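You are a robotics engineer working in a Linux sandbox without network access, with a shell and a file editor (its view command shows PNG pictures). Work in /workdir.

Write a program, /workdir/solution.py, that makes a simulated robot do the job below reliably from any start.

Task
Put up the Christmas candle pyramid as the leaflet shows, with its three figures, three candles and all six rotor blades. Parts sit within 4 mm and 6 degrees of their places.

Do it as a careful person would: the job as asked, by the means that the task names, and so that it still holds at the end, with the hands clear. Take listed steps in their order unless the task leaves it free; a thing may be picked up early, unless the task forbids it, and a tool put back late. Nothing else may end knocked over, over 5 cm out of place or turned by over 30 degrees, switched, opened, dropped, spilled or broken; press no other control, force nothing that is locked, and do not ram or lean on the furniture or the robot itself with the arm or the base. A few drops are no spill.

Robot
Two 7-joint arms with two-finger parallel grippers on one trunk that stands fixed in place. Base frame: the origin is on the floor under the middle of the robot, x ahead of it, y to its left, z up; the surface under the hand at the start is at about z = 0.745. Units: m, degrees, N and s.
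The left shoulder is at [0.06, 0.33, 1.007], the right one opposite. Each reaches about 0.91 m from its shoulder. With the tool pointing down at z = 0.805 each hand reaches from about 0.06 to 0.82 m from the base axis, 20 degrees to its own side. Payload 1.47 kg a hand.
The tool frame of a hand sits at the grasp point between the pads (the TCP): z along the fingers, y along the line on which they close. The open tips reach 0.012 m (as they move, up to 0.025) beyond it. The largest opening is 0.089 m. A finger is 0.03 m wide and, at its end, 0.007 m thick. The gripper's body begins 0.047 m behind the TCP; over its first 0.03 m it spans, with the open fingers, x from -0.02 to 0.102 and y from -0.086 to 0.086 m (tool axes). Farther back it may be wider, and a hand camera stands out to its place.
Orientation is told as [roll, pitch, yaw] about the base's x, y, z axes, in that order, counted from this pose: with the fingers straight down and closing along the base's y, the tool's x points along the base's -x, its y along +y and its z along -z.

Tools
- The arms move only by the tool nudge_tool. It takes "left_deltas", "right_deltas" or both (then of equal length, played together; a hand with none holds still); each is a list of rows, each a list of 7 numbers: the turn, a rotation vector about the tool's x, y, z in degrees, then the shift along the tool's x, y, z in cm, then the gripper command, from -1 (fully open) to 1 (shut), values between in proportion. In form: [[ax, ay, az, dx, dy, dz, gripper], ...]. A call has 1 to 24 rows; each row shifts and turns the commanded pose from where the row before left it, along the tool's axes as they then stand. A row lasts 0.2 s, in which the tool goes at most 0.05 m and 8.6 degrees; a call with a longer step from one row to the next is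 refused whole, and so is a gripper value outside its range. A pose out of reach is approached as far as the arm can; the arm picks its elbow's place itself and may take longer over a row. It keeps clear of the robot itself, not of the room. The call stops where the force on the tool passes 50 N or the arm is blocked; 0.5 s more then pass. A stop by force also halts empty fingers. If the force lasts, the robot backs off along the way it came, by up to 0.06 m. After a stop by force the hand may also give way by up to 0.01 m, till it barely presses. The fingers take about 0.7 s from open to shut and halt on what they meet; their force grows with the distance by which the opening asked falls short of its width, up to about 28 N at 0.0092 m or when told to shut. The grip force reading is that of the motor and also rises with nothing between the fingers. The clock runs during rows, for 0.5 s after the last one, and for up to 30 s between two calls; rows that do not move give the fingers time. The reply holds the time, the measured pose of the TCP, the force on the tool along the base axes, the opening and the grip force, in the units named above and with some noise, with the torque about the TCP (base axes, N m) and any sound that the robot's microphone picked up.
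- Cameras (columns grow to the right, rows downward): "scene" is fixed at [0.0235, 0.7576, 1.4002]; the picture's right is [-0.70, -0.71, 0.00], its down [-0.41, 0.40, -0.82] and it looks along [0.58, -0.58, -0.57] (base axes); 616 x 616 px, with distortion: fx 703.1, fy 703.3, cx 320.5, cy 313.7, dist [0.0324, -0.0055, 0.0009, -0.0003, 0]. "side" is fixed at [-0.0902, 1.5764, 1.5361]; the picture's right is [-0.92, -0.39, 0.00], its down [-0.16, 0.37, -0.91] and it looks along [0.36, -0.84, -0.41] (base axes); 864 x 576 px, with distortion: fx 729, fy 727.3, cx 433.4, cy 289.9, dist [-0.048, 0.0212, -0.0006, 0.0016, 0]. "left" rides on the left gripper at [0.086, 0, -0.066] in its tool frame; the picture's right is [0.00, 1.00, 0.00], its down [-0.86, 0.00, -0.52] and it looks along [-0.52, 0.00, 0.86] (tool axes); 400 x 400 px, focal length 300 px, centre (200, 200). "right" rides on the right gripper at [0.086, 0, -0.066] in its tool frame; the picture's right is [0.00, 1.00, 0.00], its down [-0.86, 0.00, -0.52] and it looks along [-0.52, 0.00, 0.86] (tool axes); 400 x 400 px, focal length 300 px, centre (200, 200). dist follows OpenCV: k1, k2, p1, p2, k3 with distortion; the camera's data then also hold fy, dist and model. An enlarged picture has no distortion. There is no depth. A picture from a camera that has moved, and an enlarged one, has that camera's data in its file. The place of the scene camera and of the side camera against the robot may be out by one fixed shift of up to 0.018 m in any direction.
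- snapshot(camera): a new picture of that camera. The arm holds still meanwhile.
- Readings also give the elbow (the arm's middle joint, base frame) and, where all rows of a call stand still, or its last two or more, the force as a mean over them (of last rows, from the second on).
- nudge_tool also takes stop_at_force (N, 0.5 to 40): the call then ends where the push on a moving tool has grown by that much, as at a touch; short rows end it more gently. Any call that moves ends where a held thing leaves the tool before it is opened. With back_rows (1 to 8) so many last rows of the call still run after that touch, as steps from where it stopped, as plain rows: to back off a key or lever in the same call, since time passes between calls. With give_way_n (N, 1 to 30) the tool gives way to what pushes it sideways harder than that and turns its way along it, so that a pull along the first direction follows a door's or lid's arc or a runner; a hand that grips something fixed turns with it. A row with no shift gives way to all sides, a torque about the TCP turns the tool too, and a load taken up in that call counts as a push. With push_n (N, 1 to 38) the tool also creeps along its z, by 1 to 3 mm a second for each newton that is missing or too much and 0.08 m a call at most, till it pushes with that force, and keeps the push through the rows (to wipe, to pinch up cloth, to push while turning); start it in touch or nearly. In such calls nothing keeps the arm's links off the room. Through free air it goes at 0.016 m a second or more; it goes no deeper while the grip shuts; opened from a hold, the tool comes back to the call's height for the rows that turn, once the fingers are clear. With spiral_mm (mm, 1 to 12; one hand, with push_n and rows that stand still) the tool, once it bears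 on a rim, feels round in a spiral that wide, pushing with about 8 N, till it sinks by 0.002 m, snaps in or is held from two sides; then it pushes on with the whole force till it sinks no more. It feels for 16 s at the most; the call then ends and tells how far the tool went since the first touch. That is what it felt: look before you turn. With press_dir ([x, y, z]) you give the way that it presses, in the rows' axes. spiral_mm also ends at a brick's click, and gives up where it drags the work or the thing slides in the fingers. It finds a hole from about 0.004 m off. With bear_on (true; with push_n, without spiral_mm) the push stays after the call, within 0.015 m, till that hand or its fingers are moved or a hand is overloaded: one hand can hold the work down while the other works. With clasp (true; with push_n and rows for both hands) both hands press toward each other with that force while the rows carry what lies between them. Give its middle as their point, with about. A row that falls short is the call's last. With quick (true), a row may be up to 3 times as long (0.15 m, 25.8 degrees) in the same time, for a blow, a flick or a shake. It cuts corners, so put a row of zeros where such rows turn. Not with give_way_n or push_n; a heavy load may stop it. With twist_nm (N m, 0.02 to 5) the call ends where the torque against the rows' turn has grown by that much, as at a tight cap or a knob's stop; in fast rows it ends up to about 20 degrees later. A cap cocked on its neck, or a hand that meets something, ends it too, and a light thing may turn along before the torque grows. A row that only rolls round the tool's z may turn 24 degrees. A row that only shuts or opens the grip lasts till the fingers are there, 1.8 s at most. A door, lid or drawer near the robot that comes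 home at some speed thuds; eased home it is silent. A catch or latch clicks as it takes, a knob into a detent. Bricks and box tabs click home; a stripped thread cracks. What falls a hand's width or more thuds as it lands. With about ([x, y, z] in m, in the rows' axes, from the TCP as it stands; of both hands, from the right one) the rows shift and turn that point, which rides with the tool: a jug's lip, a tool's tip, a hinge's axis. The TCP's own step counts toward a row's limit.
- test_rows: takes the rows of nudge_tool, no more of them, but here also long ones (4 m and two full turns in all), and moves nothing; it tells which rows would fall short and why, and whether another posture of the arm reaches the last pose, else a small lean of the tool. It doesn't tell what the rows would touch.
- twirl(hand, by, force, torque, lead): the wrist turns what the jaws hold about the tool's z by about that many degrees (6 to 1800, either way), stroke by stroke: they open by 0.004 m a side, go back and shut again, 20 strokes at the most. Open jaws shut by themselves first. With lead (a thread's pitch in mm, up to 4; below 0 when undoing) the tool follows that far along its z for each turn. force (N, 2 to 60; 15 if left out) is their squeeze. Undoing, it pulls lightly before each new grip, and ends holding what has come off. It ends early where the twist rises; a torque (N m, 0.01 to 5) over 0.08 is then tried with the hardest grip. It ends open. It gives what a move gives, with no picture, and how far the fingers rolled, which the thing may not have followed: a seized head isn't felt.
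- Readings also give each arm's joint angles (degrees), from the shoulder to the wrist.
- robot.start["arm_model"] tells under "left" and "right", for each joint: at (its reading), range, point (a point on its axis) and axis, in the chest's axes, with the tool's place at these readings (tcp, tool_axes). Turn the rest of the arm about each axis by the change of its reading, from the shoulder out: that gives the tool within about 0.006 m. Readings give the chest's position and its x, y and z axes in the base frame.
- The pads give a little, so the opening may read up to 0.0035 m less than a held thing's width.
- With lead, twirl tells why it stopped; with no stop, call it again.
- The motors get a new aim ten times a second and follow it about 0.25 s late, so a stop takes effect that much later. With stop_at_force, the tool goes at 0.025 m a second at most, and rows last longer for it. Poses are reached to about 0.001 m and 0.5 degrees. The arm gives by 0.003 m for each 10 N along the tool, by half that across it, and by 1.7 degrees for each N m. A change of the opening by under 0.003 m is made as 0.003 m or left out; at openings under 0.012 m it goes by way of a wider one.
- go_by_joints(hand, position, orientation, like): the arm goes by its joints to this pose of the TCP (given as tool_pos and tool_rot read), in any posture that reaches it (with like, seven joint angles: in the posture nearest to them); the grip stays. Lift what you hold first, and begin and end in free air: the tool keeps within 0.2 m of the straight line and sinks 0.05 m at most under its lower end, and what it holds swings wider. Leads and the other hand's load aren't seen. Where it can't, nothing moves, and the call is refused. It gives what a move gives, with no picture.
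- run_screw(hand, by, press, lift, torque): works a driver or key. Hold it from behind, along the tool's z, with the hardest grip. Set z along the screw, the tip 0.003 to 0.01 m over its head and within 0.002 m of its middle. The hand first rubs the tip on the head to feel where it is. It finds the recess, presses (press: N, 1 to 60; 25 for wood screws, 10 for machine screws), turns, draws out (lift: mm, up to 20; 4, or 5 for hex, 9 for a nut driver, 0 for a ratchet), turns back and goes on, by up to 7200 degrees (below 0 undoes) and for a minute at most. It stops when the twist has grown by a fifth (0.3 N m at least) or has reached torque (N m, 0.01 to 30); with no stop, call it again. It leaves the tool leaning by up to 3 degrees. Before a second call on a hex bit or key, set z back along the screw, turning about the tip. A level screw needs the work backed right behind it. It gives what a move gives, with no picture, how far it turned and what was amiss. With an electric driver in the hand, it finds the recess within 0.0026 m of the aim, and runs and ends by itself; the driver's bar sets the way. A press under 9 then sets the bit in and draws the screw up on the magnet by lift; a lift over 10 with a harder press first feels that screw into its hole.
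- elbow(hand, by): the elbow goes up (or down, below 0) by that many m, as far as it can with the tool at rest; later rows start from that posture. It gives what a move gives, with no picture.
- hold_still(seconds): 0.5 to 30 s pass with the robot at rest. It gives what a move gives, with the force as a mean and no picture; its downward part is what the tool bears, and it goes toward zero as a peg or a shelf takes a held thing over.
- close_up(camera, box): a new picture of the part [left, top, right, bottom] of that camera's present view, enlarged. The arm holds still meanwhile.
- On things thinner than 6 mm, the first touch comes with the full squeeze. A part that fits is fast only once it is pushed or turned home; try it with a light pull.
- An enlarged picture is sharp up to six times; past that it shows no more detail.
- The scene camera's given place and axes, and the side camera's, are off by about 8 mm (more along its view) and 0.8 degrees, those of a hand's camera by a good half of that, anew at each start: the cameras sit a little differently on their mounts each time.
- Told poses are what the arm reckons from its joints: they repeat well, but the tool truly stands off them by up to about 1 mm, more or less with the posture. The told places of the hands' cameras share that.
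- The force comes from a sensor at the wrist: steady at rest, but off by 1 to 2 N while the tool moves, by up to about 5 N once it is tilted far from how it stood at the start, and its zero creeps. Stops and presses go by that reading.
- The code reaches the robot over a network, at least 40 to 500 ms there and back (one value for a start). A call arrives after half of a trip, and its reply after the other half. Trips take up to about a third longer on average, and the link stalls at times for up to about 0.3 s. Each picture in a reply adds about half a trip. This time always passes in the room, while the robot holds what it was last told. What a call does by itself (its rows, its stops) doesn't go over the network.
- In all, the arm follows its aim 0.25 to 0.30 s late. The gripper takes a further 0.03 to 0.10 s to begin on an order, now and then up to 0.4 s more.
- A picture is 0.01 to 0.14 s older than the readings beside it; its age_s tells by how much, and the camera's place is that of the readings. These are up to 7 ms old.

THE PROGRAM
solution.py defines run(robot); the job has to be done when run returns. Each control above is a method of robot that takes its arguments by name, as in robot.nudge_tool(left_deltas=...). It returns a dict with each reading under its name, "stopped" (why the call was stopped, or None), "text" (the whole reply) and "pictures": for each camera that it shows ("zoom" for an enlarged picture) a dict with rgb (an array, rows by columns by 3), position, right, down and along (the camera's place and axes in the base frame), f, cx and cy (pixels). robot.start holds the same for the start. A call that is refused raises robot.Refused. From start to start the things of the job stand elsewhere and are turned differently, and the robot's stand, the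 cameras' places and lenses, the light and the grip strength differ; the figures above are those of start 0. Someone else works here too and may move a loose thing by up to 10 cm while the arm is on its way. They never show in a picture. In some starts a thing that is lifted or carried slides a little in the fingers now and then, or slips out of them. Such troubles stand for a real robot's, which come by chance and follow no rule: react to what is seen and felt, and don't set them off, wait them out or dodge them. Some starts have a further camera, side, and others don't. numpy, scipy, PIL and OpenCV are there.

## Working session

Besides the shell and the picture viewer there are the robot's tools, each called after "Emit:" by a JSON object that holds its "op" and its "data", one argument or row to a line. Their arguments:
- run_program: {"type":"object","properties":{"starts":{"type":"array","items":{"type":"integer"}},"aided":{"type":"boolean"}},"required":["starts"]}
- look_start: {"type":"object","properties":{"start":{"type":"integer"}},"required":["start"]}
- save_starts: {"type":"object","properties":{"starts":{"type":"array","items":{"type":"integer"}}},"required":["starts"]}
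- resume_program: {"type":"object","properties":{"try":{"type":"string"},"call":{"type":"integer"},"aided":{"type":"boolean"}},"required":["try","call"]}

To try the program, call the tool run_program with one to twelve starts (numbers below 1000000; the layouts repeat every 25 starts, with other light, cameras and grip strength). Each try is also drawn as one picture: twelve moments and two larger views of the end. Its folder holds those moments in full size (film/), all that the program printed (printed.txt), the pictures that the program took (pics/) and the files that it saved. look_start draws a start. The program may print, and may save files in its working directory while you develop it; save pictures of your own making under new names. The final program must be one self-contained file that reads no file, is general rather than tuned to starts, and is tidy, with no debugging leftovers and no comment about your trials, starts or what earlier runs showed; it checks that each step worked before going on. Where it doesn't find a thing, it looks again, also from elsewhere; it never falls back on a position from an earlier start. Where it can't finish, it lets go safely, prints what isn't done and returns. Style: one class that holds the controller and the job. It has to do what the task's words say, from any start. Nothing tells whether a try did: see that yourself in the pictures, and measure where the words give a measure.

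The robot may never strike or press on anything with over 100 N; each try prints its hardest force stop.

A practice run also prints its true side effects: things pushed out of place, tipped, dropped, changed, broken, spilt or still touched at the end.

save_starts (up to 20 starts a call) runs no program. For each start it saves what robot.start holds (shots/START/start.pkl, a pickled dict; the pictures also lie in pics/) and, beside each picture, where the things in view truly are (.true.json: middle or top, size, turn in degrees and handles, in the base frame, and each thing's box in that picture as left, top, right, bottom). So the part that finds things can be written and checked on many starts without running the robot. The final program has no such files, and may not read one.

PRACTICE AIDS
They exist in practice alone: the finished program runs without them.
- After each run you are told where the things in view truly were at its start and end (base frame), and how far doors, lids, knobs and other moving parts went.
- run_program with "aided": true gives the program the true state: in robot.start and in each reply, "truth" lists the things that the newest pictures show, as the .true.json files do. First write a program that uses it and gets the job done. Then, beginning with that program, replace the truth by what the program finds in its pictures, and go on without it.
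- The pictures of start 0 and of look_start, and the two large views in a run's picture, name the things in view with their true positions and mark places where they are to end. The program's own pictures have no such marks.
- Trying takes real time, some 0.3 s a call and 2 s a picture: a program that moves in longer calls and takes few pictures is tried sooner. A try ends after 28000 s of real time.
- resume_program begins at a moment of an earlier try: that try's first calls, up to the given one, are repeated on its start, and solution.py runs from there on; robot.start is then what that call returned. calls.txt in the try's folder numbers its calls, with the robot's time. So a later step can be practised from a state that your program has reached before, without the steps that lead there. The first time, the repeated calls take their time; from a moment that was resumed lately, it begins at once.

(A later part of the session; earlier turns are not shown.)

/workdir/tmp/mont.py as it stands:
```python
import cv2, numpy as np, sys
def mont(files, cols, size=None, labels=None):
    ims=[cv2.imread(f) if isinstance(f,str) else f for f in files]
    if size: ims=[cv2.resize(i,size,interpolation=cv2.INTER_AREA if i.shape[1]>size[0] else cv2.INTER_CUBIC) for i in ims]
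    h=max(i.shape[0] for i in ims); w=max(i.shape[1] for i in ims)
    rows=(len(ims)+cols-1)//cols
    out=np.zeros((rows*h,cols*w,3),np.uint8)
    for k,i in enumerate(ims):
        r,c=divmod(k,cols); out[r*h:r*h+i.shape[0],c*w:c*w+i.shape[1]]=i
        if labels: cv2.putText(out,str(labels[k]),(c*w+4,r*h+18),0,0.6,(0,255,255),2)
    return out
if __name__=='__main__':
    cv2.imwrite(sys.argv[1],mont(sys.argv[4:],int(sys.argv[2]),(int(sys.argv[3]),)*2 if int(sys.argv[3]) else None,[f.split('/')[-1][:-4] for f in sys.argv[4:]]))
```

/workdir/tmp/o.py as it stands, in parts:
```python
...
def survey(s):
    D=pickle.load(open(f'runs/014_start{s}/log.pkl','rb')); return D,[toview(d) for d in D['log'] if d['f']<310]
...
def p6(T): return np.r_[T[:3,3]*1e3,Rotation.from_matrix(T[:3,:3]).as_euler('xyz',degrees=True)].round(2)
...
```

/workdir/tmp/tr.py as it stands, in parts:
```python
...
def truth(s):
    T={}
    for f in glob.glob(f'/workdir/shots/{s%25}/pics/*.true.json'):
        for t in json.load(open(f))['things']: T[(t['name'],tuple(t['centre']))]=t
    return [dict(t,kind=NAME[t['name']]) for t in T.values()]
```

```bash
cd /workdir; cat src/b_parts.py src/c_arm.py
```

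```text
# ---------------------------------------------------------------- the kit (mm; z is up as each part ends)

def turned(outline, colour, pose=np.eye(4), spacing=MM):
    """A turned solid from the (radius, height) corners of its outside."""
    return lathe([(0, outline[0][1]), *outline, (0, outline[-1][1])], colour, pose, spacing)


def around(radius, height, count, first=0):
    return [turn("z", first + 360 * i / count) @ shift(radius * MM, 0, height * MM) for i in range(count)]


def tray(racks):
    rims = [(-135, -131, -130, 130), (131, 135, -130, 130), (-135, 135, -130, -126), (-135, 135, 126, 130)]
    return body([prism(box(-134, 134, -129, 129), 0, 6, "blue", spacing=3 * MM),
                 *[prism(box(*rim), 5, 9.5, "pale", spacing=2 * MM) for rim in rims],
                 *[prism(box(*rack[:4]), 5, rack[4], "pale", spacing=2 * MM) for rack in racks]])


FIGURE_FOOT = turned([(2.2, 0), (3, 0.8), (3, 8), (9, 8.01), (9, 11)], "pale")
SHAPES = {
    "plinth": body(
        [turned([(94.9, 0), (94.9, 16)], "dark", spacing=2 * MM),
         turned([(11, 15), (11, 18), (4, 18.01), (4, 25.8), (2.8, 27)], "brass", spacing=0.6 * MM),
         *[turned([(15, 15), (15, 18), (9.6, 18.01), (9.6, 31), (8.4, 31), (7.3, 29.8), (7.3, 18)], "brass", place,
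                  0.6 * MM) for place in around(77, 0, 3)]],
        [turned([(4.2, 4), (4.2, 15.1), (5.1, 16), (5.11, 17)], "", place, 0.6 * MM) for place in around(66, 0, 3, 60)]),
    "turntable": body(
        [turned([(48, 0), (48, 11), (11, 11.01), (11, 34), (6.4, 34), (5.2, 32.8), (5.2, 14)], "pale")],
        [turned([(3.25, 2), (3.25, 10.2), (4.1, 11), (4.11, 12)], "", place, 0.5 * MM) for place in around(32, 0, 3)]),
    "fir": body([FIGURE_FOOT, turned([(3.6, 10), (3.6, 15.8), (12.5, 15.81), (8.2, 28.5), (11.2, 28.51), (6.5, 41.2),
                                      (8.6, 41.21), (0.8, 60)], "green")]),
    "snowman": body([FIGURE_FOOT,
                     turned([(6, 10.8), (9.8, 13), (11.5, 16.3), (11.5, 25.3), (10, 28.8), (6.5, 31.3), (6.5, 34),
                             (8.7, 36.4), (8.7, 42.5), (7, 45.3), (5, 46.5)], "white"),
                     turned([(6.8, 31.2), (8, 32.5), (6.8, 33.9)], "red"),
                     turned([(9, 46.2), (9, 47.7), (5.7, 47.71), (6.2, 58)], "black")]),
    "candle": body([turned([(6.2, 0), (7, 0.8), (7, 49.5), (3.5, 52)], "red"), turned([(0.6, 51), (0.6, 55)], "white")]),
    "pillar": body([turned([(3.1, 0), (4, 0.9), (4, 10), (7, 10.01), (7, 23), (5, 25.8), (7, 29.5), (5.4, 33.5), (6.6, 51),
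                            (7, 72), (5.4, 94), (7, 98), (5, 101.7), (7, 104.5), (7, 117), (4, 117.01), (4, 126.1),
                            (3.1, 127)], "pale")]),
    "shaft": body([turned([(4, 0), (5, 1), (5, 112), (4, 113)], "dark"),
                   turned([(2.5, 112), (2.5, 121.8), (1.3, 123)], "steel", spacing=0.5 * MM)]),
    "yoke": body([turned([(15, 0), (15, 8)], "dark"), *[turned([(11, 0), (11, 8)], "dark", end) for end in around(66, 0, 3)],
                  *[prism(box(9, 61, -7.8, 7.8), 0, 8, "dark", arm) for arm in around(0, 0, 3)]],
                 [turned([(radius - 0.9, -1), (radius, 0), (radius, 8), (radius - 0.9, 9)], "", place, 0.6 * MM)
                  for radius, place in [(5.9, np.eye(4))] + [(4.5, end) for end in around(66, 0, 3)]]),
    "hub": body([turned([(28, 0), (28, 14), (6, 14.01), (4.9, 26), (7.9, 30), (7.9, 37), (2, 47)], "red")],
                [prism(box(-4.2, 4.2, -2.75, 2.75), -11.7, 0, "", slot, 0.5 * MM) for slot in around(18, 14, 6)]),
    "blade": body([prism(rounded([(24, -10.1), (96, -23.1), (96, 23.1), (24, 10.1)], [3, 12.2, 12.2, 3]), -1.05, 1.05,
                         "pale", shift(0, 0, 5.2 * MM) @ turn("x", 32)),
                   prism(box(-4.9, 29.8, -4.4, 4.4), 0, 10.3, "pale", spacing=0.5 * MM),
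                   prism(box(-3.95, 3.95, -2.4, 2.4), -11, 0.5, "pale", spacing=0.5 * MM)]),
    "frame tray": tray([(85, 115.5, -116, 116, 18)]),
    "blade tray": tray([(-117.6, -89.7, -120, 120, 15.5), (-49.6, 114.4, 96.2, 121.8, 20), (-49.6, 114.4, -26.3, -1.3, 20)]),
    "leaflet": body([prism(box(0, 2, -210.5, 210.5), 0, 313, "white", shift(0, 0, 3 * MM) @ turn("y", 29.5), 3 * MM)]),
}


# ---------------------------------------------------------------- arms and hands

TOOL_DOWN = np.diag([-1.0, 1.0, -1.0, 1.0])
WIDEST = 88.8 * MM
CAMERA = shift(0.086, 0, -0.066) @ turn("y", -31.1) @ turn("z", 90)
FINGER = body([prism(rounded(box(-14.66, 14.66, -38.3, -1), [2.83] * 4), 0.09, 2.5, "black"),
               prism(rounded(box(-16.08, 16.08, -39.73, 0), [0, 0, 3.68, 3.68]), 2, 7, "black"),
               prism(rounded(box(-8, 8, -50, -6.52), [0, 0, 7.9, 7.9]), 6, 14, "black")])
FINGER_POINTS = np.vstack([thinned(FINGER.edges[:, 0], 2.5 * MM), thinned(FINGER.skin, 5 * MM)])
# Balls (x, y, z, radius in mm, tool axes) round the gripper's body, its rear box and its camera.
HAND_BALLS = MM * np.array(
    [(x, y, -54, 9) for x in (-14, 23) for y in range(-40, 41, 16)]
    + [(4, y, -72, 27) for y in (-25, 0, 25)] + [(2, y, -100, 35) for y in (-17, 17)]
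    + [(0, y, -130, 38) for y in (-10, 10)] + [(0, 0, -165, 45), (0, 0, -205, 48), (0, 0, -250, 50)]
    + [(-43, y, z, 17) for y in (-7, 7) for z in (-91, -108)]
    + [(92, 0, -81, 22), (70, 0, -100, 10), (52, 0, -112, 12)])


def tip_depth(gap):
    """How far the fingertips reach beyond the TCP at this opening."""
    return np.sqrt(0.055 ** 2 - (gap / 2 - 0.009) ** 2) - 0.0299


def finger_poses(gap):
    return [turn("z", side) @ shift(0, -gap / 2, tip_depth(gap)) @ turn("x", 90) for side in (0, 180)]


def hand_balls(gap):
    """Balls round the hand without its fingers."""
    root = np.array([0, gap / 2 + 0.011, tip_depth(gap) - 0.045, 0.011])
    knuckle = np.array([0, 0.049 + 0.43 * gap * (1.15 - 2.2 * gap), -0.044 - 3.0 * gap ** 2, 0.009])
    links = np.linspace(root, knuckle, 4)
    return np.vstack([HAND_BALLS, links, links * [1, -1, 1, 1]])


def leaning(azimuth, pitch):
    """The tool pointing down and, by pitch, toward azimuth, which is also the camera's side."""
    return turn("z", azimuth) @ turn("y", -pitch) @ turn("x", 180)


def arm_chain(start, hand):
    model = start["arm_model"][hand]
    chest, tool = shift(*start["chest position"]), shift(*model["tcp"])
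    chest[:3, :3], tool[:3, :3] = np.transpose(start["chest axes"]), np.transpose(model["tool_axes"])
    limits = np.radians(model["range"]) + np.radians([6, -6])
    limits[3] = np.radians([38, 165])
    return Record(rest=np.radians(model["at"]), low=limits[:, 0], high=limits[:, 1], tool=chest @ tool,
                  points=apply(chest, np.array(model["point"])), axes=unit(np.array(model["axis"])) @ chest[:3, :3].T)


def forward(arm, joints):
    """Tool poses, and the joints' places and axes, for rows of joint angles."""
    frame = np.tile(np.eye(4), (len(joints), 1, 1))
    places, axes = [], []
    for point, axis, angles in zip(arm.points, arm.axes, (joints - arm.rest).T[..., None, None]):
        places.append(frame[:, :3, :3] @ point + frame[:, :3, 3])
        axes.append(frame[:, :3, :3] @ axis)
        cross = np.cross(np.eye(3), axis)
        frame[:, :3, :3] = frame[:, :3, :3] @ (np.eye(3) + np.sin(angles) * cross + (1 - np.cos(angles)) * cross @ cross)
        frame[:, :3, 3] = places[-1] - frame[:, :3, :3] @ point
    return frame @ arm.tool, np.stack(places, 1), np.stack(axes, 1)


def first_guess(arm, poses):
    """Elbow-up joint angles that point the arm at the poses and turn the hand their way."""
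    joints = np.tile(np.radians([0, 15, 0, 105, 0, 50, 0]), (len(poses), 1))
    wrists = poses[:, :3, 3] - 0.25 * poses[:, :3, 2]
    joints[:, 0] = np.radians(heading(wrists - arm.points[0])) * arm.axes[0, 2]
    tools, _, axes = forward(arm, joints)
    change = np.swapaxes(tools[:, :3, :3], 1, 2) @ poses[:, :3, :3]
    twist = np.arctan2(change[:, 1, 0] - change[:, 0, 1], change[:, 0, 0] + change[:, 1, 1])
    joints[:, 6] = twist * np.sum(axes[:, 6] * tools[:, :3, 2], 1)
    return joints


def solve(arm, poses, seeds=None):
    """Joint angles for the poses, and how awkward each posture is (infinite where none is found)."""
    poses = np.reshape(poses, (-1, 4, 4))
    joints = first_guess(arm, poses) if seeds is None else np.array(np.broadcast_to(seeds, (len(poses), 7)))
    strain, freedom = np.full(len(poses), np.inf), np.array([1, 1, 0.35, 1, 1, 1, 1])
    live = np.flatnonzero(norm(poses[:, :3, 3] - 0.247 * poses[:, :3, 2] - arm.points[0]) < 0.72)
    for damping in np.geomspace(3e-3, 1e-5, 24):
        if not len(live):
            break
        tools, places, axes = forward(arm, joints[live])
        twist = Rotation.from_matrix(poses[live, :3, :3] @ np.swapaxes(tools[:, :3, :3], 1, 2)).as_rotvec()
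        error = np.hstack([poses[live, :3, 3] - tools[:, :3, 3], 0.25 * twist])
        slopes = np.dstack([np.cross(axes, tools[:, None, :3, 3] - places), 0.25 * axes]) * freedom[:, None]
        square = np.swapaxes(slopes, 1, 2) @ slopes
        there = norm(error) < 0.3 * MM
        room = np.minimum(joints[live] - arm.low, arm.high - joints[live])[there]
        strain[live[there]] = (np.sum(np.exp(-room / 0.15), 1) + 0.25 * np.sum(joints[live[there]][:, [2, 4]] ** 2, 1)
                               + 0.01 / np.sqrt(np.linalg.eigvalsh(square[there])[:, 0] + 1e-6))
        step = (slopes @ np.linalg.solve(square + damping * np.eye(6), error[..., None]))[~there, :, 0] * freedom
        live = live[~there]
        step *= 0.5 / np.maximum(np.abs(step).max(1, keepdims=True), 0.5)
        joints[live] = np.clip(joints[live] + step, arm.low, arm.high)
    return joints, strain


def link_balls(arm, joints):
    """Balls round the forearm and upper arm, for rows of joint angles."""
    _, places, axes = forward(arm, joints)
    shoulder, elbow, wrist = places[:, 0], places[:, 3], places[:, 4]
    back = axes[:, 4] * np.sign(np.sum(axes[:, 4] * (elbow - wrist), 1))[:, None]
    middles = [wrist + back * gone for gone in np.linspace(0, 0.3, 6)]
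    middles += [elbow + (shoulder - elbow) * share for share in (0, 0.25, 0.5)]
    return np.pad(np.stack(middles, 1), ((0, 0), (0, 0), (0, 1)), constant_values=0.065)


def carried(poses, balls):
    """Balls given in a frame, at each of that frame's poses."""
    middles = apply(poses, balls[:, :3])
    return np.concatenate([middles, np.broadcast_to(balls[:, 3:], middles.shape[:-1] + (1,))], -1)


def dots(points, radius=0.0):
    return np.pad(points, ((0, 0), (0, 1)), constant_values=radius)


def clearance(balls, things, horizon=0.03):
    """For each row of balls, the least gap to the table and to the things, up to horizon."""
    gaps = np.minimum(balls[..., 2] - balls[..., 3] - TABLE, horizon)
    for thing in things:
        middle = apply(thing.pose, thing.shape.middle)
        near = norm(balls[..., :3] - middle) - balls[..., 3] - thing.shape.radius < gaps
        local = apply(inverse(thing.pose), balls[near][:, :3])
        rough = norm(np.maximum(np.abs(local - thing.shape.middle) - thing.shape.half, 0)) - balls[near][:, 3]
        close = rough < gaps[near]
        rough[close] = thing.shape.distance(local[close]) - balls[near][close, 3]
        gaps[near] = np.minimum(gaps[near], rough)
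    return gaps.min(-1)


def mount_error(sights):
    """The displacement of the fingers as a hand camera sees them, and how well it is confirmed."""
    error, _ = max((fit(sights, shift(0, 0, depth * MM), (3, 3, 5, 0.5, 0.5, 0.5), CAMERA)
                    for depth in (0, -6, 6, -12, 12)), key=lambda result: result[1])
    error, _ = fit(sights, error, (2, 2, 3, 0.7, 0.7, 0.7), CAMERA)
    return fit(sights, error, (2, 2, 3, 1, 1, 1), CAMERA, search=False)
```

```bash
cd /workdir; cat src/e_job.py tmp/sw.py tmp/o.py tmp/tr.py tmp/col.py
```

```text
# ---------------------------------------------------------------- the controller and the job

class PyramidBuilder:
    def __init__(self, robot):
        self.robot = robot
        self.state = robot.start
        self.arms = {hand: arm_chain(robot.start, hand) for hand in HANDS}
        self.opening = dict.fromkeys(HANDS, WIDEST)
        self.mount_error = dict.fromkeys(HANDS, np.eye(4))
        self.held = dict.fromkeys(HANDS)
        self.parked = dict.fromkeys(HANDS, False)
        self.things = []

    # ------------------------------------------------------------ readings

    def tool(self, hand):
        pose = shift(*self.state[hand + "_tool_pos"])
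        pose[:3, :3] = Rotation.from_euler("xyz", self.state[hand + "_tool_rot"], degrees=True).as_matrix()
        return pose @ TOOL_DOWN

    def joints(self, hand):
        return np.radians(self.state[hand + "_joint angles"])

    def gap(self, hand):
        return self.state[hand + "_finger_gap"]

    def force(self, hand):
        return np.array(self.state[hand + "_ft_force"])

    # ------------------------------------------------------------ moving

    def nudge(self, hand, rows, **options):
        grip = 1 - 2 * self.opening[hand] / WIDEST
        rows = [[*map(float, row), float(np.clip(grip, -1, 1))] for row in rows]
        self.state = self.robot.nudge_tool(**{hand + "_deltas": rows}, **options)

    def set_jaws(self, hand, opening):
        self.opening[hand] = opening
        self.nudge(hand, np.zeros((1, 6)))

    def glide(self, hand, goal, step=10 * MM, touch=None):
        """Moves the tool along a straight line; False if something stopped it."""
        change = inverse(self.tool(hand)) @ goal
        twist = Rotation.from_matrix(change[:3, :3]).as_rotvec()
        count = int(max(norm(change[:3, 3]) / step, np.degrees(norm(twist)) / 4)) + 1
        rows = [np.r_[np.degrees(twist), 100 * Rotation.from_rotvec(-twist * i / count).apply(change[:3, 3])] / count
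                for i in range(count)]
        for first in range(0, count, 24):
            self.nudge(hand, rows[first:first + 24], **({"stop_at_force": touch} if touch else {}))
            if self.state["stopped"]:
                return False
        return True

    def swing(self, hand, joints):
        pose, self.parked[hand] = forward(self.arms[hand], joints[None])[0][0], False
        angles = Rotation.from_matrix((pose @ TOOL_DOWN)[:3, :3]).as_euler("xyz", degrees=True)
        self.state = self.robot.go_by_joints(hand=hand, position=pose[:3, 3].tolist(), orientation=angles.tolist(),
                                             like=np.degrees(joints).tolist())
        if self.state["stopped"]:
            raise RuntimeError(f"the {hand} arm was stopped on its way: {self.state['stopped']}")

    def arm_balls(self, hand, joints):
        """Balls round an arm, its fingers and what it holds, for rows of joint angles."""
        gap, load = self.gap(hand), self.held[hand]
        fingers = [dots(apply(pose, thinned(FINGER.skin, 12 * MM)), 4 * MM) for pose in finger_poses(gap)]
        balls = [hand_balls(gap), *fingers]
        if load:
            balls.append(dots(apply(load.in_hand, thinned(load.shape.skin, 8 * MM)), 2 * MM))
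        tools = forward(self.arms[hand], joints)[0]
        return np.hstack([carried(tools, np.vstack(balls)), link_balls(self.arms[hand], joints)])

    def room(self, hand, joints):
        """How far the arm stays from everything else, for rows of joint angles."""
        other = HANDS[hand == "left"]
        mine = self.arm_balls(hand, joints)
        theirs = self.arm_balls(other, self.joints(other)[None])[0]
        big, theirs = mine[:, mine[0, :, 3] > 8 * MM], theirs[theirs[:, 3] > 8 * MM]
        apart = norm(big[:, :, None, :3] - theirs[:, :3]) - big[:, :, None, 3] - theirs[:, 3]
        return np.minimum(clearance(mine, self.obstacles()), apart.min((1, 2)) - 0.04)

    def obstacles(self):
        return [thing for thing in self.things if all(thing is not load for load in self.held.values())]

    def raised(self, hand, joints, height):
        """A posture like this one with the tool at least that high, drawn in if need be."""
        pose = forward(self.arms[hand], joints[None])[0][0]
        rise = height - pose[2, 3]
        if rise < 5 * MM:
            return joints
        inward = polar(1, heading(self.arms[hand].points[0] - pose[:3, 3]))
        poses = [shift(*(rise * UP + back * inward)) @ pose for back in (0, 0.03, 0.08, -0.05)]
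        found, strain = solve(self.arms[hand], np.array(poses), joints)
        return found[np.argmax(np.isfinite(strain))] if np.isfinite(strain).any() else joints

    def route(self, hand, goal):
        """The lowest free way by the joints to the goal posture, as a list of postures, or None."""
        start = self.joints(hand)
        lowest = forward(self.arms[hand], np.array([start, goal]))[0][:, 2, 3].min()
        ends = self.room(hand, np.array([start, goal]))
        for rise in (0, 0.03, 0.06, 0.09, 0.13, 0.18, 0.24, 0.32):
            stops = [start, self.raised(hand, start, lowest + rise), self.raised(hand, goal, lowest + rise), goal]
            stops = [start] + [b for a, b in zip(stops, stops[1:]) if np.abs(b - a).max() > 1e-6]
            path = np.vstack([start] + [np.linspace(a, b, 3 + int(np.abs(b - a).max() / 0.02))
                                        for a, b in zip(stops, stops[1:])])
            tools = forward(self.arms[hand], path)[0][:, :3, 3]
            needed = np.min([np.full(len(path), 0.02), ends[0] - 2 * MM + 0.15 * norm(tools - tools[0]),
                             ends[1] - 2 * MM + 0.15 * norm(tools - tools[-1])], 0)
            if np.all(self.room(hand, path) >= needed):
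                return stops
        return None

    def travel(self, hand, goal):
        """Goes to a posture in short hops; False, without moving, if no way is free."""
        stops = self.route(hand, goal)
        if stops is None:
            return False
        for a, b in zip(stops, stops[1:]):
            hops = int(np.max(np.abs(b - a) / np.radians([30, 30, 30, 40, 50, 40, 60]))) + 1
            for joints in np.linspace(a, b, hops + 1)[1:]:
                self.swing(hand, joints)
        return True

    def go_to(self, hand, poses):
        """Goes to the first of the poses to which there is a free way; False if there is none."""
        joints, strain = solve(self.arms[hand], np.array(poses))
        joints = joints[np.isfinite(strain)]
        free = joints[self.room(hand, joints) > 0.012] if len(joints) else []
        return any(self.travel(hand, goal) for goal in free[:4])

    def park(self, hand):
        shoulder = self.arms[hand].points[0]
        outward = np.sign(shoulder[1])
        self.parked[hand] = self.go_to(hand, [
            shift(*(shoulder + polar(0.38, outward * side) + 0.1 * UP)) @ leaning(outward * side, 15)
            for side in (25, 40, 10)])

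    # ------------------------------------------------------------ looking

    def camera(self, hand):
        return self.tool(hand) @ inverse(self.mount_error[hand]) @ CAMERA

    def picture(self, hand, points=None):
        """A view from a hand's camera, enlarged on the given points if there are any."""
        if points is None:
            shot = self.robot.snapshot(camera=hand)["pictures"][hand]
        else:
            pixels = project(Record(pose=self.camera(hand), f=300, centre=200), points)
            size = int(np.clip(np.ptp(pixels, axis=0).max(), 68, 400))
            left, top = np.clip((pixels.min(0) + pixels.max(0) - size) / 2, 0, 400 - size).astype(int).tolist()
            shot = self.robot.close_up(camera=hand, box=[left, top, left + size, top + size])["pictures"]["zoom"]
        told, tool = shift(*shot["position"]), self.tool(hand)
        told[:3, :3] = Rotation.from_matrix(np.transpose([shot["right"], shot["down"], shot["along"]])).as_matrix()
        rgb = np.asarray(shot["rgb"])
        return Record(rgb=rgb, tone=cv2.GaussianBlur(np.log(rgb.astype(np.float32) + 25), (0, 0), 0.7),
                      pose=tool @ inverse(self.mount_error[hand]) @ inverse(tool) @ told, f=shot["f"],
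                      centre=np.array([shot["cx"], shot["cy"]]) - 0.5, tool=tool, gap=self.gap(hand),
                      hand=[(FINGER, tool @ pose) for pose in finger_poses(self.gap(hand))])

    def calibrate(self, hand):
        """Finds how the camera really sits on its mount, from pictures of the hand's own fingers."""
        self.mount_error[hand], sights = np.eye(4), []
        for opening in (WIDEST, 0.03):
            self.set_jaws(hand, opening)
            self.nudge(hand, np.zeros((2, 6)))
            for pose in finger_poses(self.gap(hand)):
                corners = MM * np.array(list(product((-22, 22), (-42, 6), (-4, 16))))
                view = self.picture(hand, apply(self.tool(hand) @ pose, corners))
                view.pose, view.hand = inverse(view.tool) @ view.pose, []
                sights.append((view, FINGER, pose))
        self.mount_error[hand], support = mount_error(sights)
        return support

    def viewpoints(self, hand, target, distance, pitches=(32, 42, 22, 52), sides=(0, 25, -25, 50, -50)):
        """Tool poses from which the camera shows the target clear of the fingers, the handiest first."""
        natural = heading(target - self.arms[hand].points[0])
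        sight = apply(CAMERA, distance * unit(np.array([0, -0.2, 1])))
        return [shift(*target) @ leaning(natural + side, pitch) @ shift(*-sight) for side in sides for pitch in pitches]

    def survey(self, spots, distance=0.42):
        """Wide views of these spots on the table, each taken by the nearer hand."""
        views = []
        for hand in HANDS:
            mine = [spot for spot in spots if (spot[1] > 0) == (hand == "left")]
            if mine and not self.held[hand]:
                self.clear_for(hand)
                self.set_jaws(hand, 0.006)
                while mine:
                    spot = mine.pop(np.argmin(norm(np.array(mine) - self.tool(hand)[:3, 3])))
                    if self.go_to(hand, self.viewpoints(hand, spot, distance)):
                        views.append(self.picture(hand))
        return views

    def clear_for(self, hand):
        other = HANDS[hand == "left"]
        if not self.parked[other]:
            self.park(other)


def run(robot):
    import pickle, time
    b = PyramidBuilder(robot); log = []; t0 = time.time()
    pic = b.picture
    def picture(hand, points=None):
        v = pic(hand, points); log.append(dict(rgb=v.rgb, pose=v.pose, f=v.f, centre=v.centre, tool=v.tool, gap=v.gap, hand=hand)); return v
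    b.picture = picture
    try:
        for hand in HANDS:
            b.glide(hand, shift(0, 0, max(0, 1.08 - b.tool(hand)[2, 3])) @ b.tool(hand), 0.04)
        for hand in HANDS: b.park(hand)
        p = robot.start['pictures']['scene']; a = np.array(p['position']); d = np.array(p['along']); focus = a + d * (TABLE - a[2]) / d[2]
        sup = []
        for hand, sign in (('right', -1), ('left', 1)):
            b.clear_for(hand)
            b.go_to(hand, [shift(0.58, sign * 0.2, 1.05) @ leaning(-sign * 10, 48)])
            sup.append(round(float(b.calibrate(hand)), 2))
        frame = turn('z', heading(focus))
        spots = [apply(frame, np.array([r, s, TABLE])) for r in (.54, .78) for s in (-.42, -.24, -.06, .12, .32)]
        print(sup, len(b.survey(spots)))
    finally:
        pickle.dump(dict(log=log, truth=robot.start.get('truth'), mount=b.mount_error, start={k: v for k, v in robot.start.items() if k != 'pictures'}), open('log.pkl', 'wb'))
import sys,pickle,json,glob,time,os
sys.path.insert(0,'/workdir/tmp')
from mont import mont
for f in sorted(glob.glob('/workdir/src/*.py')): exec(compile(open(f).read(),f,'exec'))
def toview(d):
    if 'make_view' in globals(): return make_view(d['rgb'],d['pose'],d['f'],d['centre'],d['tool'],d['gap'])
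    return Record(rgb=d['rgb'],tone=cv2.GaussianBlur(np.log(d['rgb'].astype(np.float32)+25),(0,0),0.7),pose=d['pose'],f=d['f'],centre=d['centre'],tool=d['tool'],gap=d['gap'],hand=[(FINGER,d['tool']@p) for p in finger_poses(d['gap'])])
def draw(view,items,scale=1,others=(),im=None,col=(255,255,0)):
    if im is None: im=cv2.resize(view.rgb[...,::-1],None,fx=scale,fy=scale,interpolation=cv2.INTER_CUBIC)
    for sh,pose in items:
        p,w=visible_edges(view,sh,pose,others,1500)
        for u in (project(view,p)+.5)*scale-.5: cv2.circle(im,tuple(np.round(u*8).astype(int).tolist()),4,col,-1,cv2.LINE_AA,3)
    return im
def survey(s):
    D=pickle.load(open(f'runs/014_start{s}/log.pkl','rb')); return D,[toview(d) for d in D['log'] if d['f']<310]
STARTS=[25, 26, 27, 30, 31, 33, 36, 38, 40, 43, 46, 48]
def p6(T): return np.r_[T[:3,3]*1e3,Rotation.from_matrix(T[:3,:3]).as_euler('xyz',degrees=True)].round(2)
np.set_printoptions(suppress=True,linewidth=200)
NAME={'pyramid plinth':'plinth','turntable':'turntable','wooden snowman':'snowman','wooden fir':'fir','slim red candle':'candle','turned pillar':'pillar','pyramid shaft':'shaft','three-armed yoke':'yoke','rotor hub':'hub','rotor blade':'blade'}
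def truth(s):
    T={}
    for f in glob.glob(f'/workdir/shots/{s%25}/pics/*.true.json'):
        for t in json.load(open(f))['things']: T[(t['name'],tuple(t['centre']))]=t
    return [dict(t,kind=NAME[t['name']]) for t in T.values()]
exec(open('tmp/o.py').read()); exec(open('tmp/tr.py').read())
import collections
pts=collections.defaultdict(list)
def feats(v):
    t=v.tone; f=np.dstack([t[...,0]-t[...,1],t[...,1]-t[...,2],t.mean(-1)])
    m=(np.abs(f[...,0]-.3)<.14)&(np.abs(f[...,1]-.3)<.2); return f,np.median(f[m],0),m.mean()
for s in STARTS:
    D,V=survey(s); T=truth(s); F=[feats(v) for v in V]
    print(s,np.round([F[i][1] for i in (0,3,6,9)],2).tolist(),min(f[2] for f in F).round(2))
    items=[(t['kind'],shift(*t['centre'])@shift(*-SHAPES[t['kind']].middle)) for t in T if t['tilt']<3 and t['kind'] not in('blade','yoke')]
    for k,P in items:
        for v,(f,ref,_) in zip(V,F):
            sh=SHAPES[k]; i=np.random.choice(len(sh.skin),150); p=apply(P,sh.skin[i]); px=project(v,p)
            ok=framed(v,px)&(px[:,1]<225)
            if not ok.any(): continue
            ok&=~hidden(p,v.pose[:3,3],[(sh,P)])
            for c,x in zip(sh.colours[i][ok],sample(f,px[ok])-ref if ok.any() else []):
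                if not(k=='plinth' and c=='brass'): pts[k+':'+c].append(x)
    tt=[t for t in T if t['kind']=='turntable'][0]
    for v,(f,ref,_) in zip(V,F):
        i=np.random.randint(0,225,100),np.random.randint(0,400,100); pts['all'].extend(f[i]-ref)
im=np.zeros((500,1500,3),np.uint8)
cols={'all':(90,90,90),'plinth:dark':(255,0,255),'shaft:dark':(255,120,0),'turntable:pale':(0,255,255),'pillar:pale':(0,140,255),'candle:red':(0,0,255),'hub:red':(100,100,255),'fir:green':(0,255,0),'snowman:white':(255,255,255)}
for k,c in cols.items():
    x=np.array(pts[k]); x=x[np.random.choice(len(x),12000 if k=='all' else 1500)]; print(k,np.percentile(x,[10,50,90],axis=0).T.round(2).tolist())
    for a,b,l in x:
        cv2.circle(im,(int(300+a*300),int(250-b*350)),0,c); cv2.circle(im,(int(1000+a*300),int(200-l*200)),0,c)
cv2.imwrite('tmp/a.png',im)
```

```bash
cd /workdir; cat tmp/mont.py; cat > tmp/v1.py <<'E'
exec(open('tmp/o.py').read())
s=int(sys.argv[1])
D,V=survey(s)
ims=[v.rgb[...,::-1] for v in V]
while len(ims)%5: ims.append(np.zeros_like(ims[0]))
im=np.vstack([np.hstack(ims[i:i+5]) for i in range(0,len(ims),5)])
cv2.imwrite('tmp/a.png',im)
for v in V: print(p6(v.pose),v.gap)
print(D['truth'][:2] if D['truth'] else None)
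E
python3 tmp/v1.py 25; cat shots/0/pics/000_scene.true.json | head -50
```

```text
import cv2, numpy as np, sys
def mont(files, cols, size=None, labels=None):
    ims=[cv2.imread(f) if isinstance(f,str) else f for f in files]
    if size: ims=[cv2.resize(i,size,interpolation=cv2.INTER_AREA if i.shape[1]>size[0] else cv2.INTER_CUBIC) for i in ims]
    h=max(i.shape[0] for i in ims); w=max(i.shape[1] for i in ims)
    rows=(len(ims)+cols-1)//cols
    out=np.zeros((rows*h,cols*w,3),np.uint8)
    for k,i in enumerate(ims):
        r,c=divmod(k,cols); out[r*h:r*h+i.shape[0],c*w:c*w+i.shape[1]]=i
        if labels: cv2.putText(out,str(labels[k]),(c*w+4,r*h+18),0,0.6,(0,255,255),2)
    return out
if __name__=='__main__':
    cv2.imwrite(sys.argv[1],mont(sys.argv[4:],int(sys.argv[2]),(int(sys.argv[3]),)*2 if int(sys.argv[3]) else None,[f.split('/')[-1][:-4] for f in sys.argv[4:]]))
[ 447.72  162.1  1149.56 -178.91   -0.41 -113.88] 0.0056
[ 379.41  304.58 1149.64 -178.95   -0.7   -95.13] 0.0056
[ 318.3   447.06 1150.15 -178.95   -0.58  -66.07] 0.0056
[ 543.72  530.44 1150.35 -178.91   -0.68  -67.58] 0.0056
[ 605.17  369.36 1149.86 -178.78   -0.34  -85.87] 0.0056
[ 666.34  223.76 1149.66 -178.97   -0.43 -100.1 ] 0.0056
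[ 732.05   71.15 1150.45 -178.79   -0.71 -111.37] 0.0056
[ 561.01 -231.7  1155.36 -179.11   -0.04  -79.07] 0.0052
[ 509.09  -87.33 1155.45 -179.08   -0.06  -61.96] 0.0052
[ 788.01 -154.57 1155.07 -179.13    0.01  -76.29] 0.0052
[{'name': 'pyramid plinth', 'centre': [0.703, 0.133, 0.76], 'size': [0.19, 0.19, 0.031], 'yaw': 0.0, 'tilt': 0, 'foot_top_z': [0.745, 0.776]}, {'name': 'turntable', 'centre': [0.616, 0.346, 0.768], 'size': [0.096, 0.096, 0.034], 'yaw': -89.0, 'tilt': 0, 'foot_top_z': [0.751, 0.785]}]
{"time_s": 0.0, "things": [{"name": "pyramid plinth", "centre": [0.703, 0.133, 0.76], "size": [0.19, 0.19, 0.031], "yaw": 0.0, "tilt": 0, "foot_top_z": [0.745, 0.776], "box": [238, 276, 357, 353]}, {"name": "turntable", "centre": [0.616, 0.346, 0.768], "size": [0.096, 0.096, 0.034], "yaw": -89.0, "tilt": 0, "foot_top_z": [0.751, 0.785], "box": [190, 375, 262, 429]}, {"name": "wooden snowman", "centre": [0.438, -0.006, 0.756], "size": [0.023, 0.023, 0.058], "yaw": 93.0, "tilt": 94, "foot_top_z": [0.74, 0.772], "box": [471, 335, 507, 361]}, {"name": "wooden fir", "centre": [0.408, -0.131, 0.756], "size": [0.025, 0.025, 0.06], "yaw": 89.0, "tilt": 94, "foot_top_z": [0.738, 0.773], "box": [533, 309, 567, 331]}, {"name": "wooden fir", "centre": [0.444, -0.197, 0.757], "size": [0.025, 0.025, 0.06], "yaw": 88.0, "tilt": 111, "foot_top_z": [0.732, 0.782], "box": [538, 281, 565, 309]}, {"name": "slim red candle", "centre": [0.624, 0.014, 0.772], "size": [0.014, 0.014, 0.055], "yaw": -27.0, "tilt": 0, "foot_top_z": [0.745, 0.8], "box": [380, 275, 390, 310]}, {"name": "turned pillar", "centre": [0.707, 0.509, 0.815], "size": [0.014, 0.014, 0.127], "yaw": -89.0, "tilt": 0, "foot_top_z": [0.752, 0.879], "box": [57, 352, 87, 428]}, {"name": "slim red candle", "centre": [0.528, -0.03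, 0.778], "size": [0.014, 0.014, 0.055], "yaw": 7.0, "tilt": 0, "foot_top_z": [0.751, 0.806], "box": [443, 285, 457, 320]}, {"name": "turned pillar", "centre": [0.708, 0.449, 0.815], "size": [0.014, 0.014, 0.127], "yaw": -89.0, "tilt": 0, "foot_top_z": [0.752, 0.879], "box": [102, 331, 128, 404]}, {"name": "slim red candle", "centre": [0.682, -0.113, 0.778], "size": [0.014, 0.014, 0.055], "yaw": -160.0, "tilt": 0, "foot_top_z": [0.751, 0.806], "box": [409, 241, 413, 264]}, {"name": "turned pillar", "centre": [0.708, 0.389, 0.815], "size": [0.014, 0.014, 0.127], "yaw": -89.0, "tilt": 0, "foot_top_z": [0.752, 0.879], "box": [144, 310, 165, 383]}, {"name": "pyramid shaft", "centre": [0.709, 0.329, 0.812], "size": [0.01, 0.01, 0.123], "yaw": -89.0, "tilt": 0, "foot_top_z": [0.751, 0.874], "box": [184, 296, 199, 364]}, {"name": "three-armed yoke", "centre": [0.562, 0.465, 0.755], "size": [0.136, 0.118, 0.008], "yaw": -89.0, "tilt": 0, "foot_top_z": [0.751, 0.759], "box": [143, 441, 248, 535]}, {"name": "rotor hub", "centre": [0.521, 0.337, 0.774], "size": [0.056, 0.056, 0.047], "yaw": -89.0, "tilt": 0, "foot_top_z": [0.751, 0.798], "box": [256, 410, 300, 454]}, {"name": "rotor blade", "centre": [0.734, -0.044, 0.755], "size": [0.101, 0.036, 0.028], "yaw": 36.0, "tilt": 29, "foot_top_z": [0.725, 0.786], "box": [331, 256, 383, 268]}, {"name": "rotor blade", "centre": [0.755, -0.207, 0.755], "size": [0.101, 0.036, 0.028], "yaw": -9.0, "tilt": 34, "foot_top_z": [0.723, 0.788], "box": [414, 226, 429, 238]}]}
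```

View /workdir/tmp/a.png

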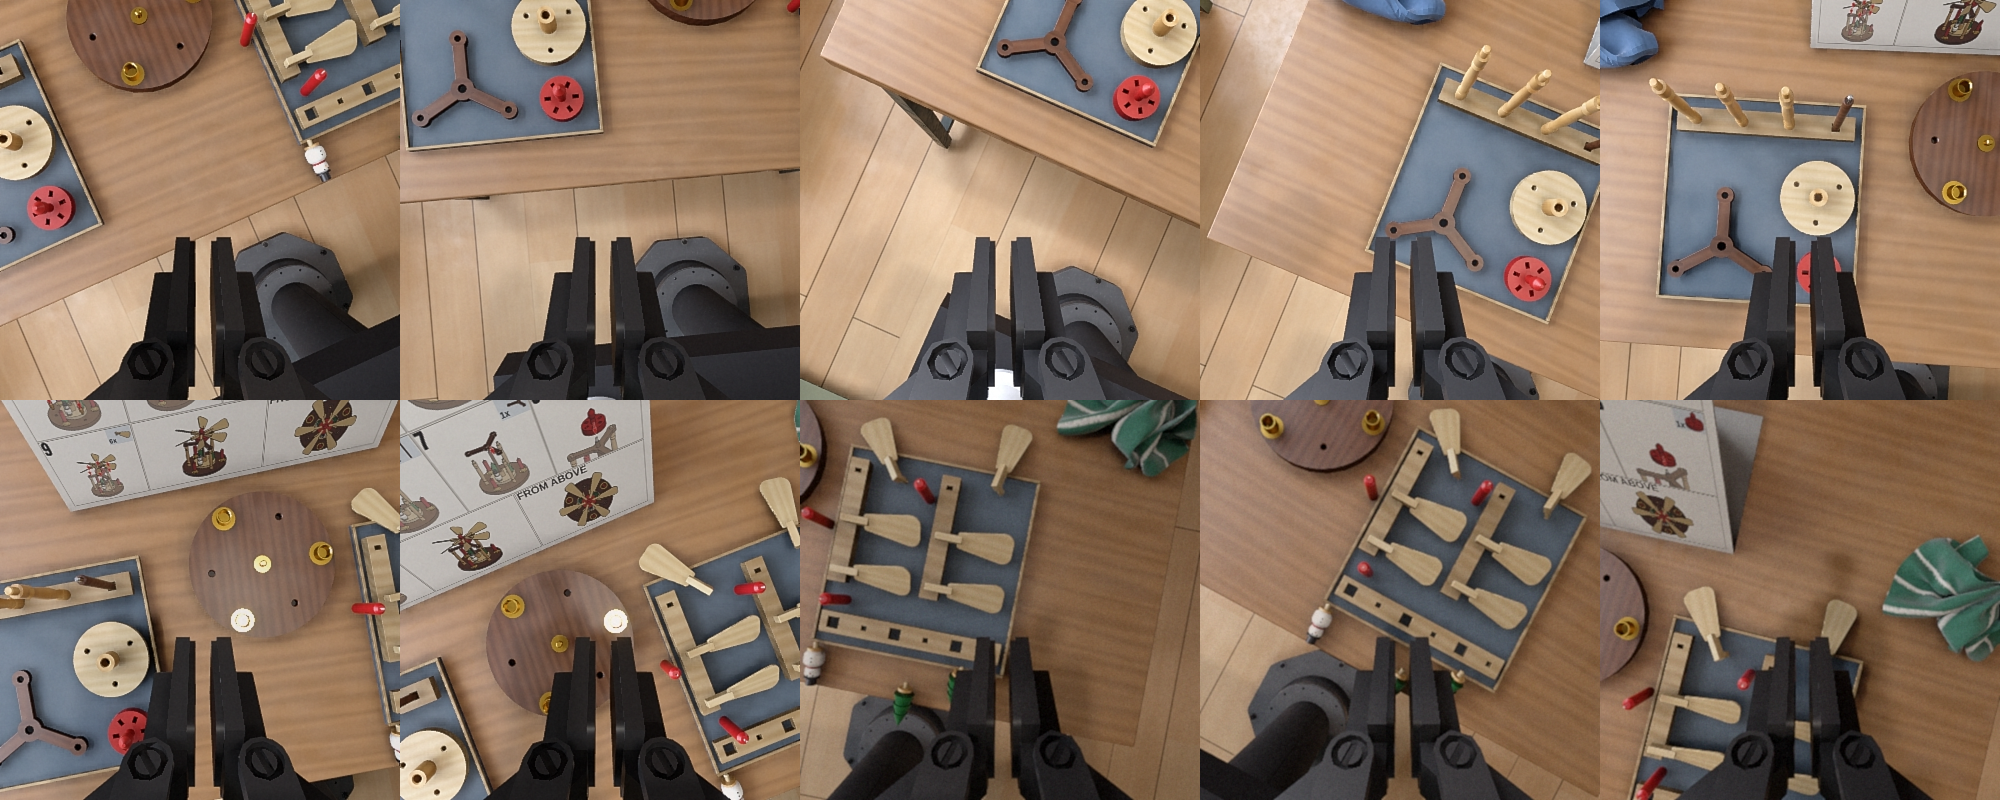

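```bash
cd /workdir; cat > tmp/v2.py <<'E'
exec(open('tmp/o.py').read()); exec(open('tmp/tr.py').read())
D,V=survey(25)
print([(d['rgb'].shape,round(d['f'])) for d in D['log']][:6])
for s in range(25):
    T=truth(s)
    print(s,' | '.join(f"{t['kind'][:2]} {t['centre'][0]*1e3:.0f},{t['centre'][1]*1e3:.0f},{t['centre'][2]*1e3-745:.0f} t{t['tilt']}" for t in T if t['kind'] in('plinth','fir','snowman','candle','blade')))
E
python3 tmp/v2.py; python3 tmp/v1.py 48 >/dev/null
```

```text
[((400, 400, 3), 541), ((400, 400, 3), 541), ((400, 400, 3), 619), ((400, 400, 3), 619), ((400, 400, 3), 541), ((400, 400, 3), 541)]
0 pl 703,133,15 t0 | sn 438,-6,11 t94 | fi 408,-131,11 t94 | fi 444,-197,12 t111 | ca 624,14,27 t0 | ca 528,-30,33 t0 | ca 682,-113,33 t0 | bl 734,-44,10 t29 | bl 755,-207,10 t34
1 pl 686,-45,15 t0 | sn 455,-416,29 t0 | fi 496,-346,37 t0 | fi 505,-532,11 t94 | ca 676,-381,33 t0 | ca 496,-305,33 t0 | ca 674,-464,27 t0 | bl 715,-232,20 t1 | bl 788,-401,7 t34
2 pl 688,55,15 t0 | sn 465,-36,11 t94 | fi 414,-261,11 t94 | fi 525,-406,11 t94 | ca 496,-122,33 t0 | ca 528,-185,33 t0 | ca 496,-287,33 t0 | bl 728,-175,9 t32 | bl 783,-293,7 t34
3 pl 625,50,15 t0 | sn 469,-122,11 t97 | fi 546,-246,37 t0 | fi 505,-337,30 t0 | ca 507,-191,27 t0 | ca 578,-193,33 t0 | ca 546,-287,33 t0 | bl 748,-163,22 t3 | bl 808,-140,7 t34
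4 pl 681,50,15 t0 | sn 496,-163,36 t0 | fi 435,-241,11 t94 | fi 496,-328,37 t0 | ca 496,-122,33 t0 | ca 457,-193,27 t0 | ca 496,-287,33 t0 | bl 799,-318,7 t34 | bl 698,-285,22 t3
5 pl 571,40,15 t0 | sn 541,-410,11 t94 | fi 496,-246,37 t0 | fi 444,-335,12 t111 | ca 518,-161,33 t0 | ca 519,-126,33 t0 | ca 576,-363,27 t0 | bl 698,-163,22 t3 | bl 796,-305,7 t34
6 pl 684,56,15 t0 | sn 496,-163,36 t0 | fi 496,-246,37 t0 | fi 496,-328,37 t0 | ca 458,-280,27 t0 | ca 611,-87,27 t0 | ca 496,-287,33 t0 | bl 759,-105,12 t4 | bl 859,-255,7 t34
7 pl 702,8,15 t0 | sn 546,-213,36 t0 | fi 522,-312,36 t0 | fi 513,-439,11 t94 | ca 722,-133,27 t0 | ca 546,-255,33 t0 | ca 505,-350,27 t0 | bl 748,-213,22 t3 | bl 748,-335,22 t3
8 pl 690,-48,15 t0 | sn 474,-146,11 t94 | fi 496,-346,37 t0 | fi 498,-535,11 t94 | ca 515,-187,27 t0 | ca 496,-305,33 t0 | ca 475,-431,35 t2 | bl 776,-389,7 t34 | bl 698,-385,22 t3
9 pl 690,101,15 t0 | sn 510,-56,29 t0 | fi 593,-246,18 t92 | fi 526,-311,30 t0 | ca 573,-110,33 t0 | ca 506,-224,27 t0 | ca 595,-299,27 t0 | bl 754,-93,22 t3 | bl 775,-214,12 t33
10 pl 680,-22,15 t0 | sn 496,-213,36 t0 | fi 544,-331,24 t66 | fi 496,-378,37 t0 | ca 519,-137,27 t0 | ca 496,-255,33 t0 | ca 458,-388,27 t0 | bl 786,-328,7 t34 | bl 698,-335,22 t3
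11 pl 619,162,15 t0 | sn 496,-63,36 t0 | fi 455,-114,30 t0 | fi 412,-273,11 t94 | ca 715,-265,27 t0 | ca 529,-143,33 t0 | ca 455,-51,27 t0 | bl 724,-16,18 t27 | bl 698,-185,22 t3
12 pl 688,93,15 t0 | sn 460,16,11 t95 | fi 445,-311,12 t111 | fi 556,-360,11 t94 | ca 475,-91,35 t1 | ca 496,-155,33 t0 | ca 475,-234,35 t2 | bl 698,-113,22 t3 | bl 743,-310,7 t43
13 pl 593,150,15 t0 | sn 546,-63,36 t0 | fi 588,-25,24 t65 | fi 729,-245,36 t0 | ca 527,13,27 t0 | ca 506,-37,27 t0 | ca 685,-267,27 t0 | bl 748,-63,22 t3 | bl 846,-125,7 t34
14 pl 556,62,15 t0 | sn 496,-163,36 t0 | fi 430,-228,11 t94 | fi 496,-328,37 t0 | ca 456,-108,27 t0 | ca 673,-183,33 t0 | ca 602,-363,27 t0 | bl 742,-161,15 t8 | bl 698,-285,22 t3
15 pl 596,-83,15 t0 | sn 496,-263,36 t0 | fi 496,-346,37 t0 | fi 489,-465,30 t0 | ca 496,-222,33 t0 | ca 496,-305,33 t0 | ca 496,-387,33 t0 | bl 747,-248,10 t32 | bl 709,-434,13 t33
16 pl 576,18,15 t0 | sn 734,-267,35 t0 | fi 546,-296,37 t0 | fi 546,-378,37 t0 | ca 532,-137,27 t0 | ca 647,-133,27 t0 | ca 546,-337,33 t0 | bl 798,-151,8 t24 | bl 837,-328,7 t34
17 pl 603,69,15 t0 | sn 533,-102,36 t1 | fi 546,-246,37 t0 | fi 546,-328,37 t0 | ca 575,-110,33 t0 | ca 546,-205,33 t0 | ca 755,-364,27 t0 | bl 796,-148,10 t65 | bl 765,-310,13 t33
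18 pl 672,113,15 t0 | sn 505,-82,29 t0 | fi 563,-231,37 t0 | fi 563,-313,37 t0 | ca 506,-119,27 t0 | ca 624,-38,27 t0 | ca 506,-278,27 t0 | bl 839,-200,7 t34 | bl 765,-272,22 t3
19 pl 701,47,15 t0 | sn 546,-163,36 t0 | fi 546,-246,37 t0 | fi 537,-433,11 t94 | ca 546,-122,33 t0 | ca 506,-283,27 t0 | ca 546,-287,33 t0 | bl 748,-163,22 t3 | bl 787,-295,10 t41
20 pl 607,101,15 t0 | sn 578,-35,29 t0 | fi 496,-196,37 t0 | fi 496,-278,37 t0 | ca 523,-91,33 t0 | ca 496,-155,33 t0 | ca 496,-237,33 t0 | bl 698,-113,22 t3 | bl 761,-48,7 t34
21 pl 654,168,15 t0 | sn 496,-63,36 t0 | fi 496,-146,37 t0 | fi 496,-228,37 t0 | ca 453,-81,27 t0 | ca 510,13,27 t0 | ca 496,-187,33 t0 | bl 759,-19,11 t29 | bl 713,-237,12 t36
22 pl 592,13,15 t0 | sn 495,-259,36 t0 | fi 476,-74,11 t94 | fi 551,-394,19 t88 | ca 637,-136,27 t0 | ca 455,-154,27 t0 | ca 520,-318,33 t0 | bl 731,-202,10 t35 | bl 753,-325,10 t34
23 pl 558,-434,15 t0 | sn 306,-466,36 t0 | fi 303,-536,19 t84 | fi 243,-472,30 t0 | ca 284,-433,27 t0 | ca 391,-442,27 t0 | ca 219,-553,33 t0 | bl 481,-627,10 t34 | bl 362,-709,17 t13
24 pl 642,103,15 t0 | sn 496,-113,36 t0 | fi 455,-155,30 t0 | fi 687,-294,36 t0 | ca 496,-72,33 t0 | ca 475,-268,35 t1 | ca 475,-201,34 t1 | bl 698,-113,22 t3 | bl 776,-235,10 t14
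```

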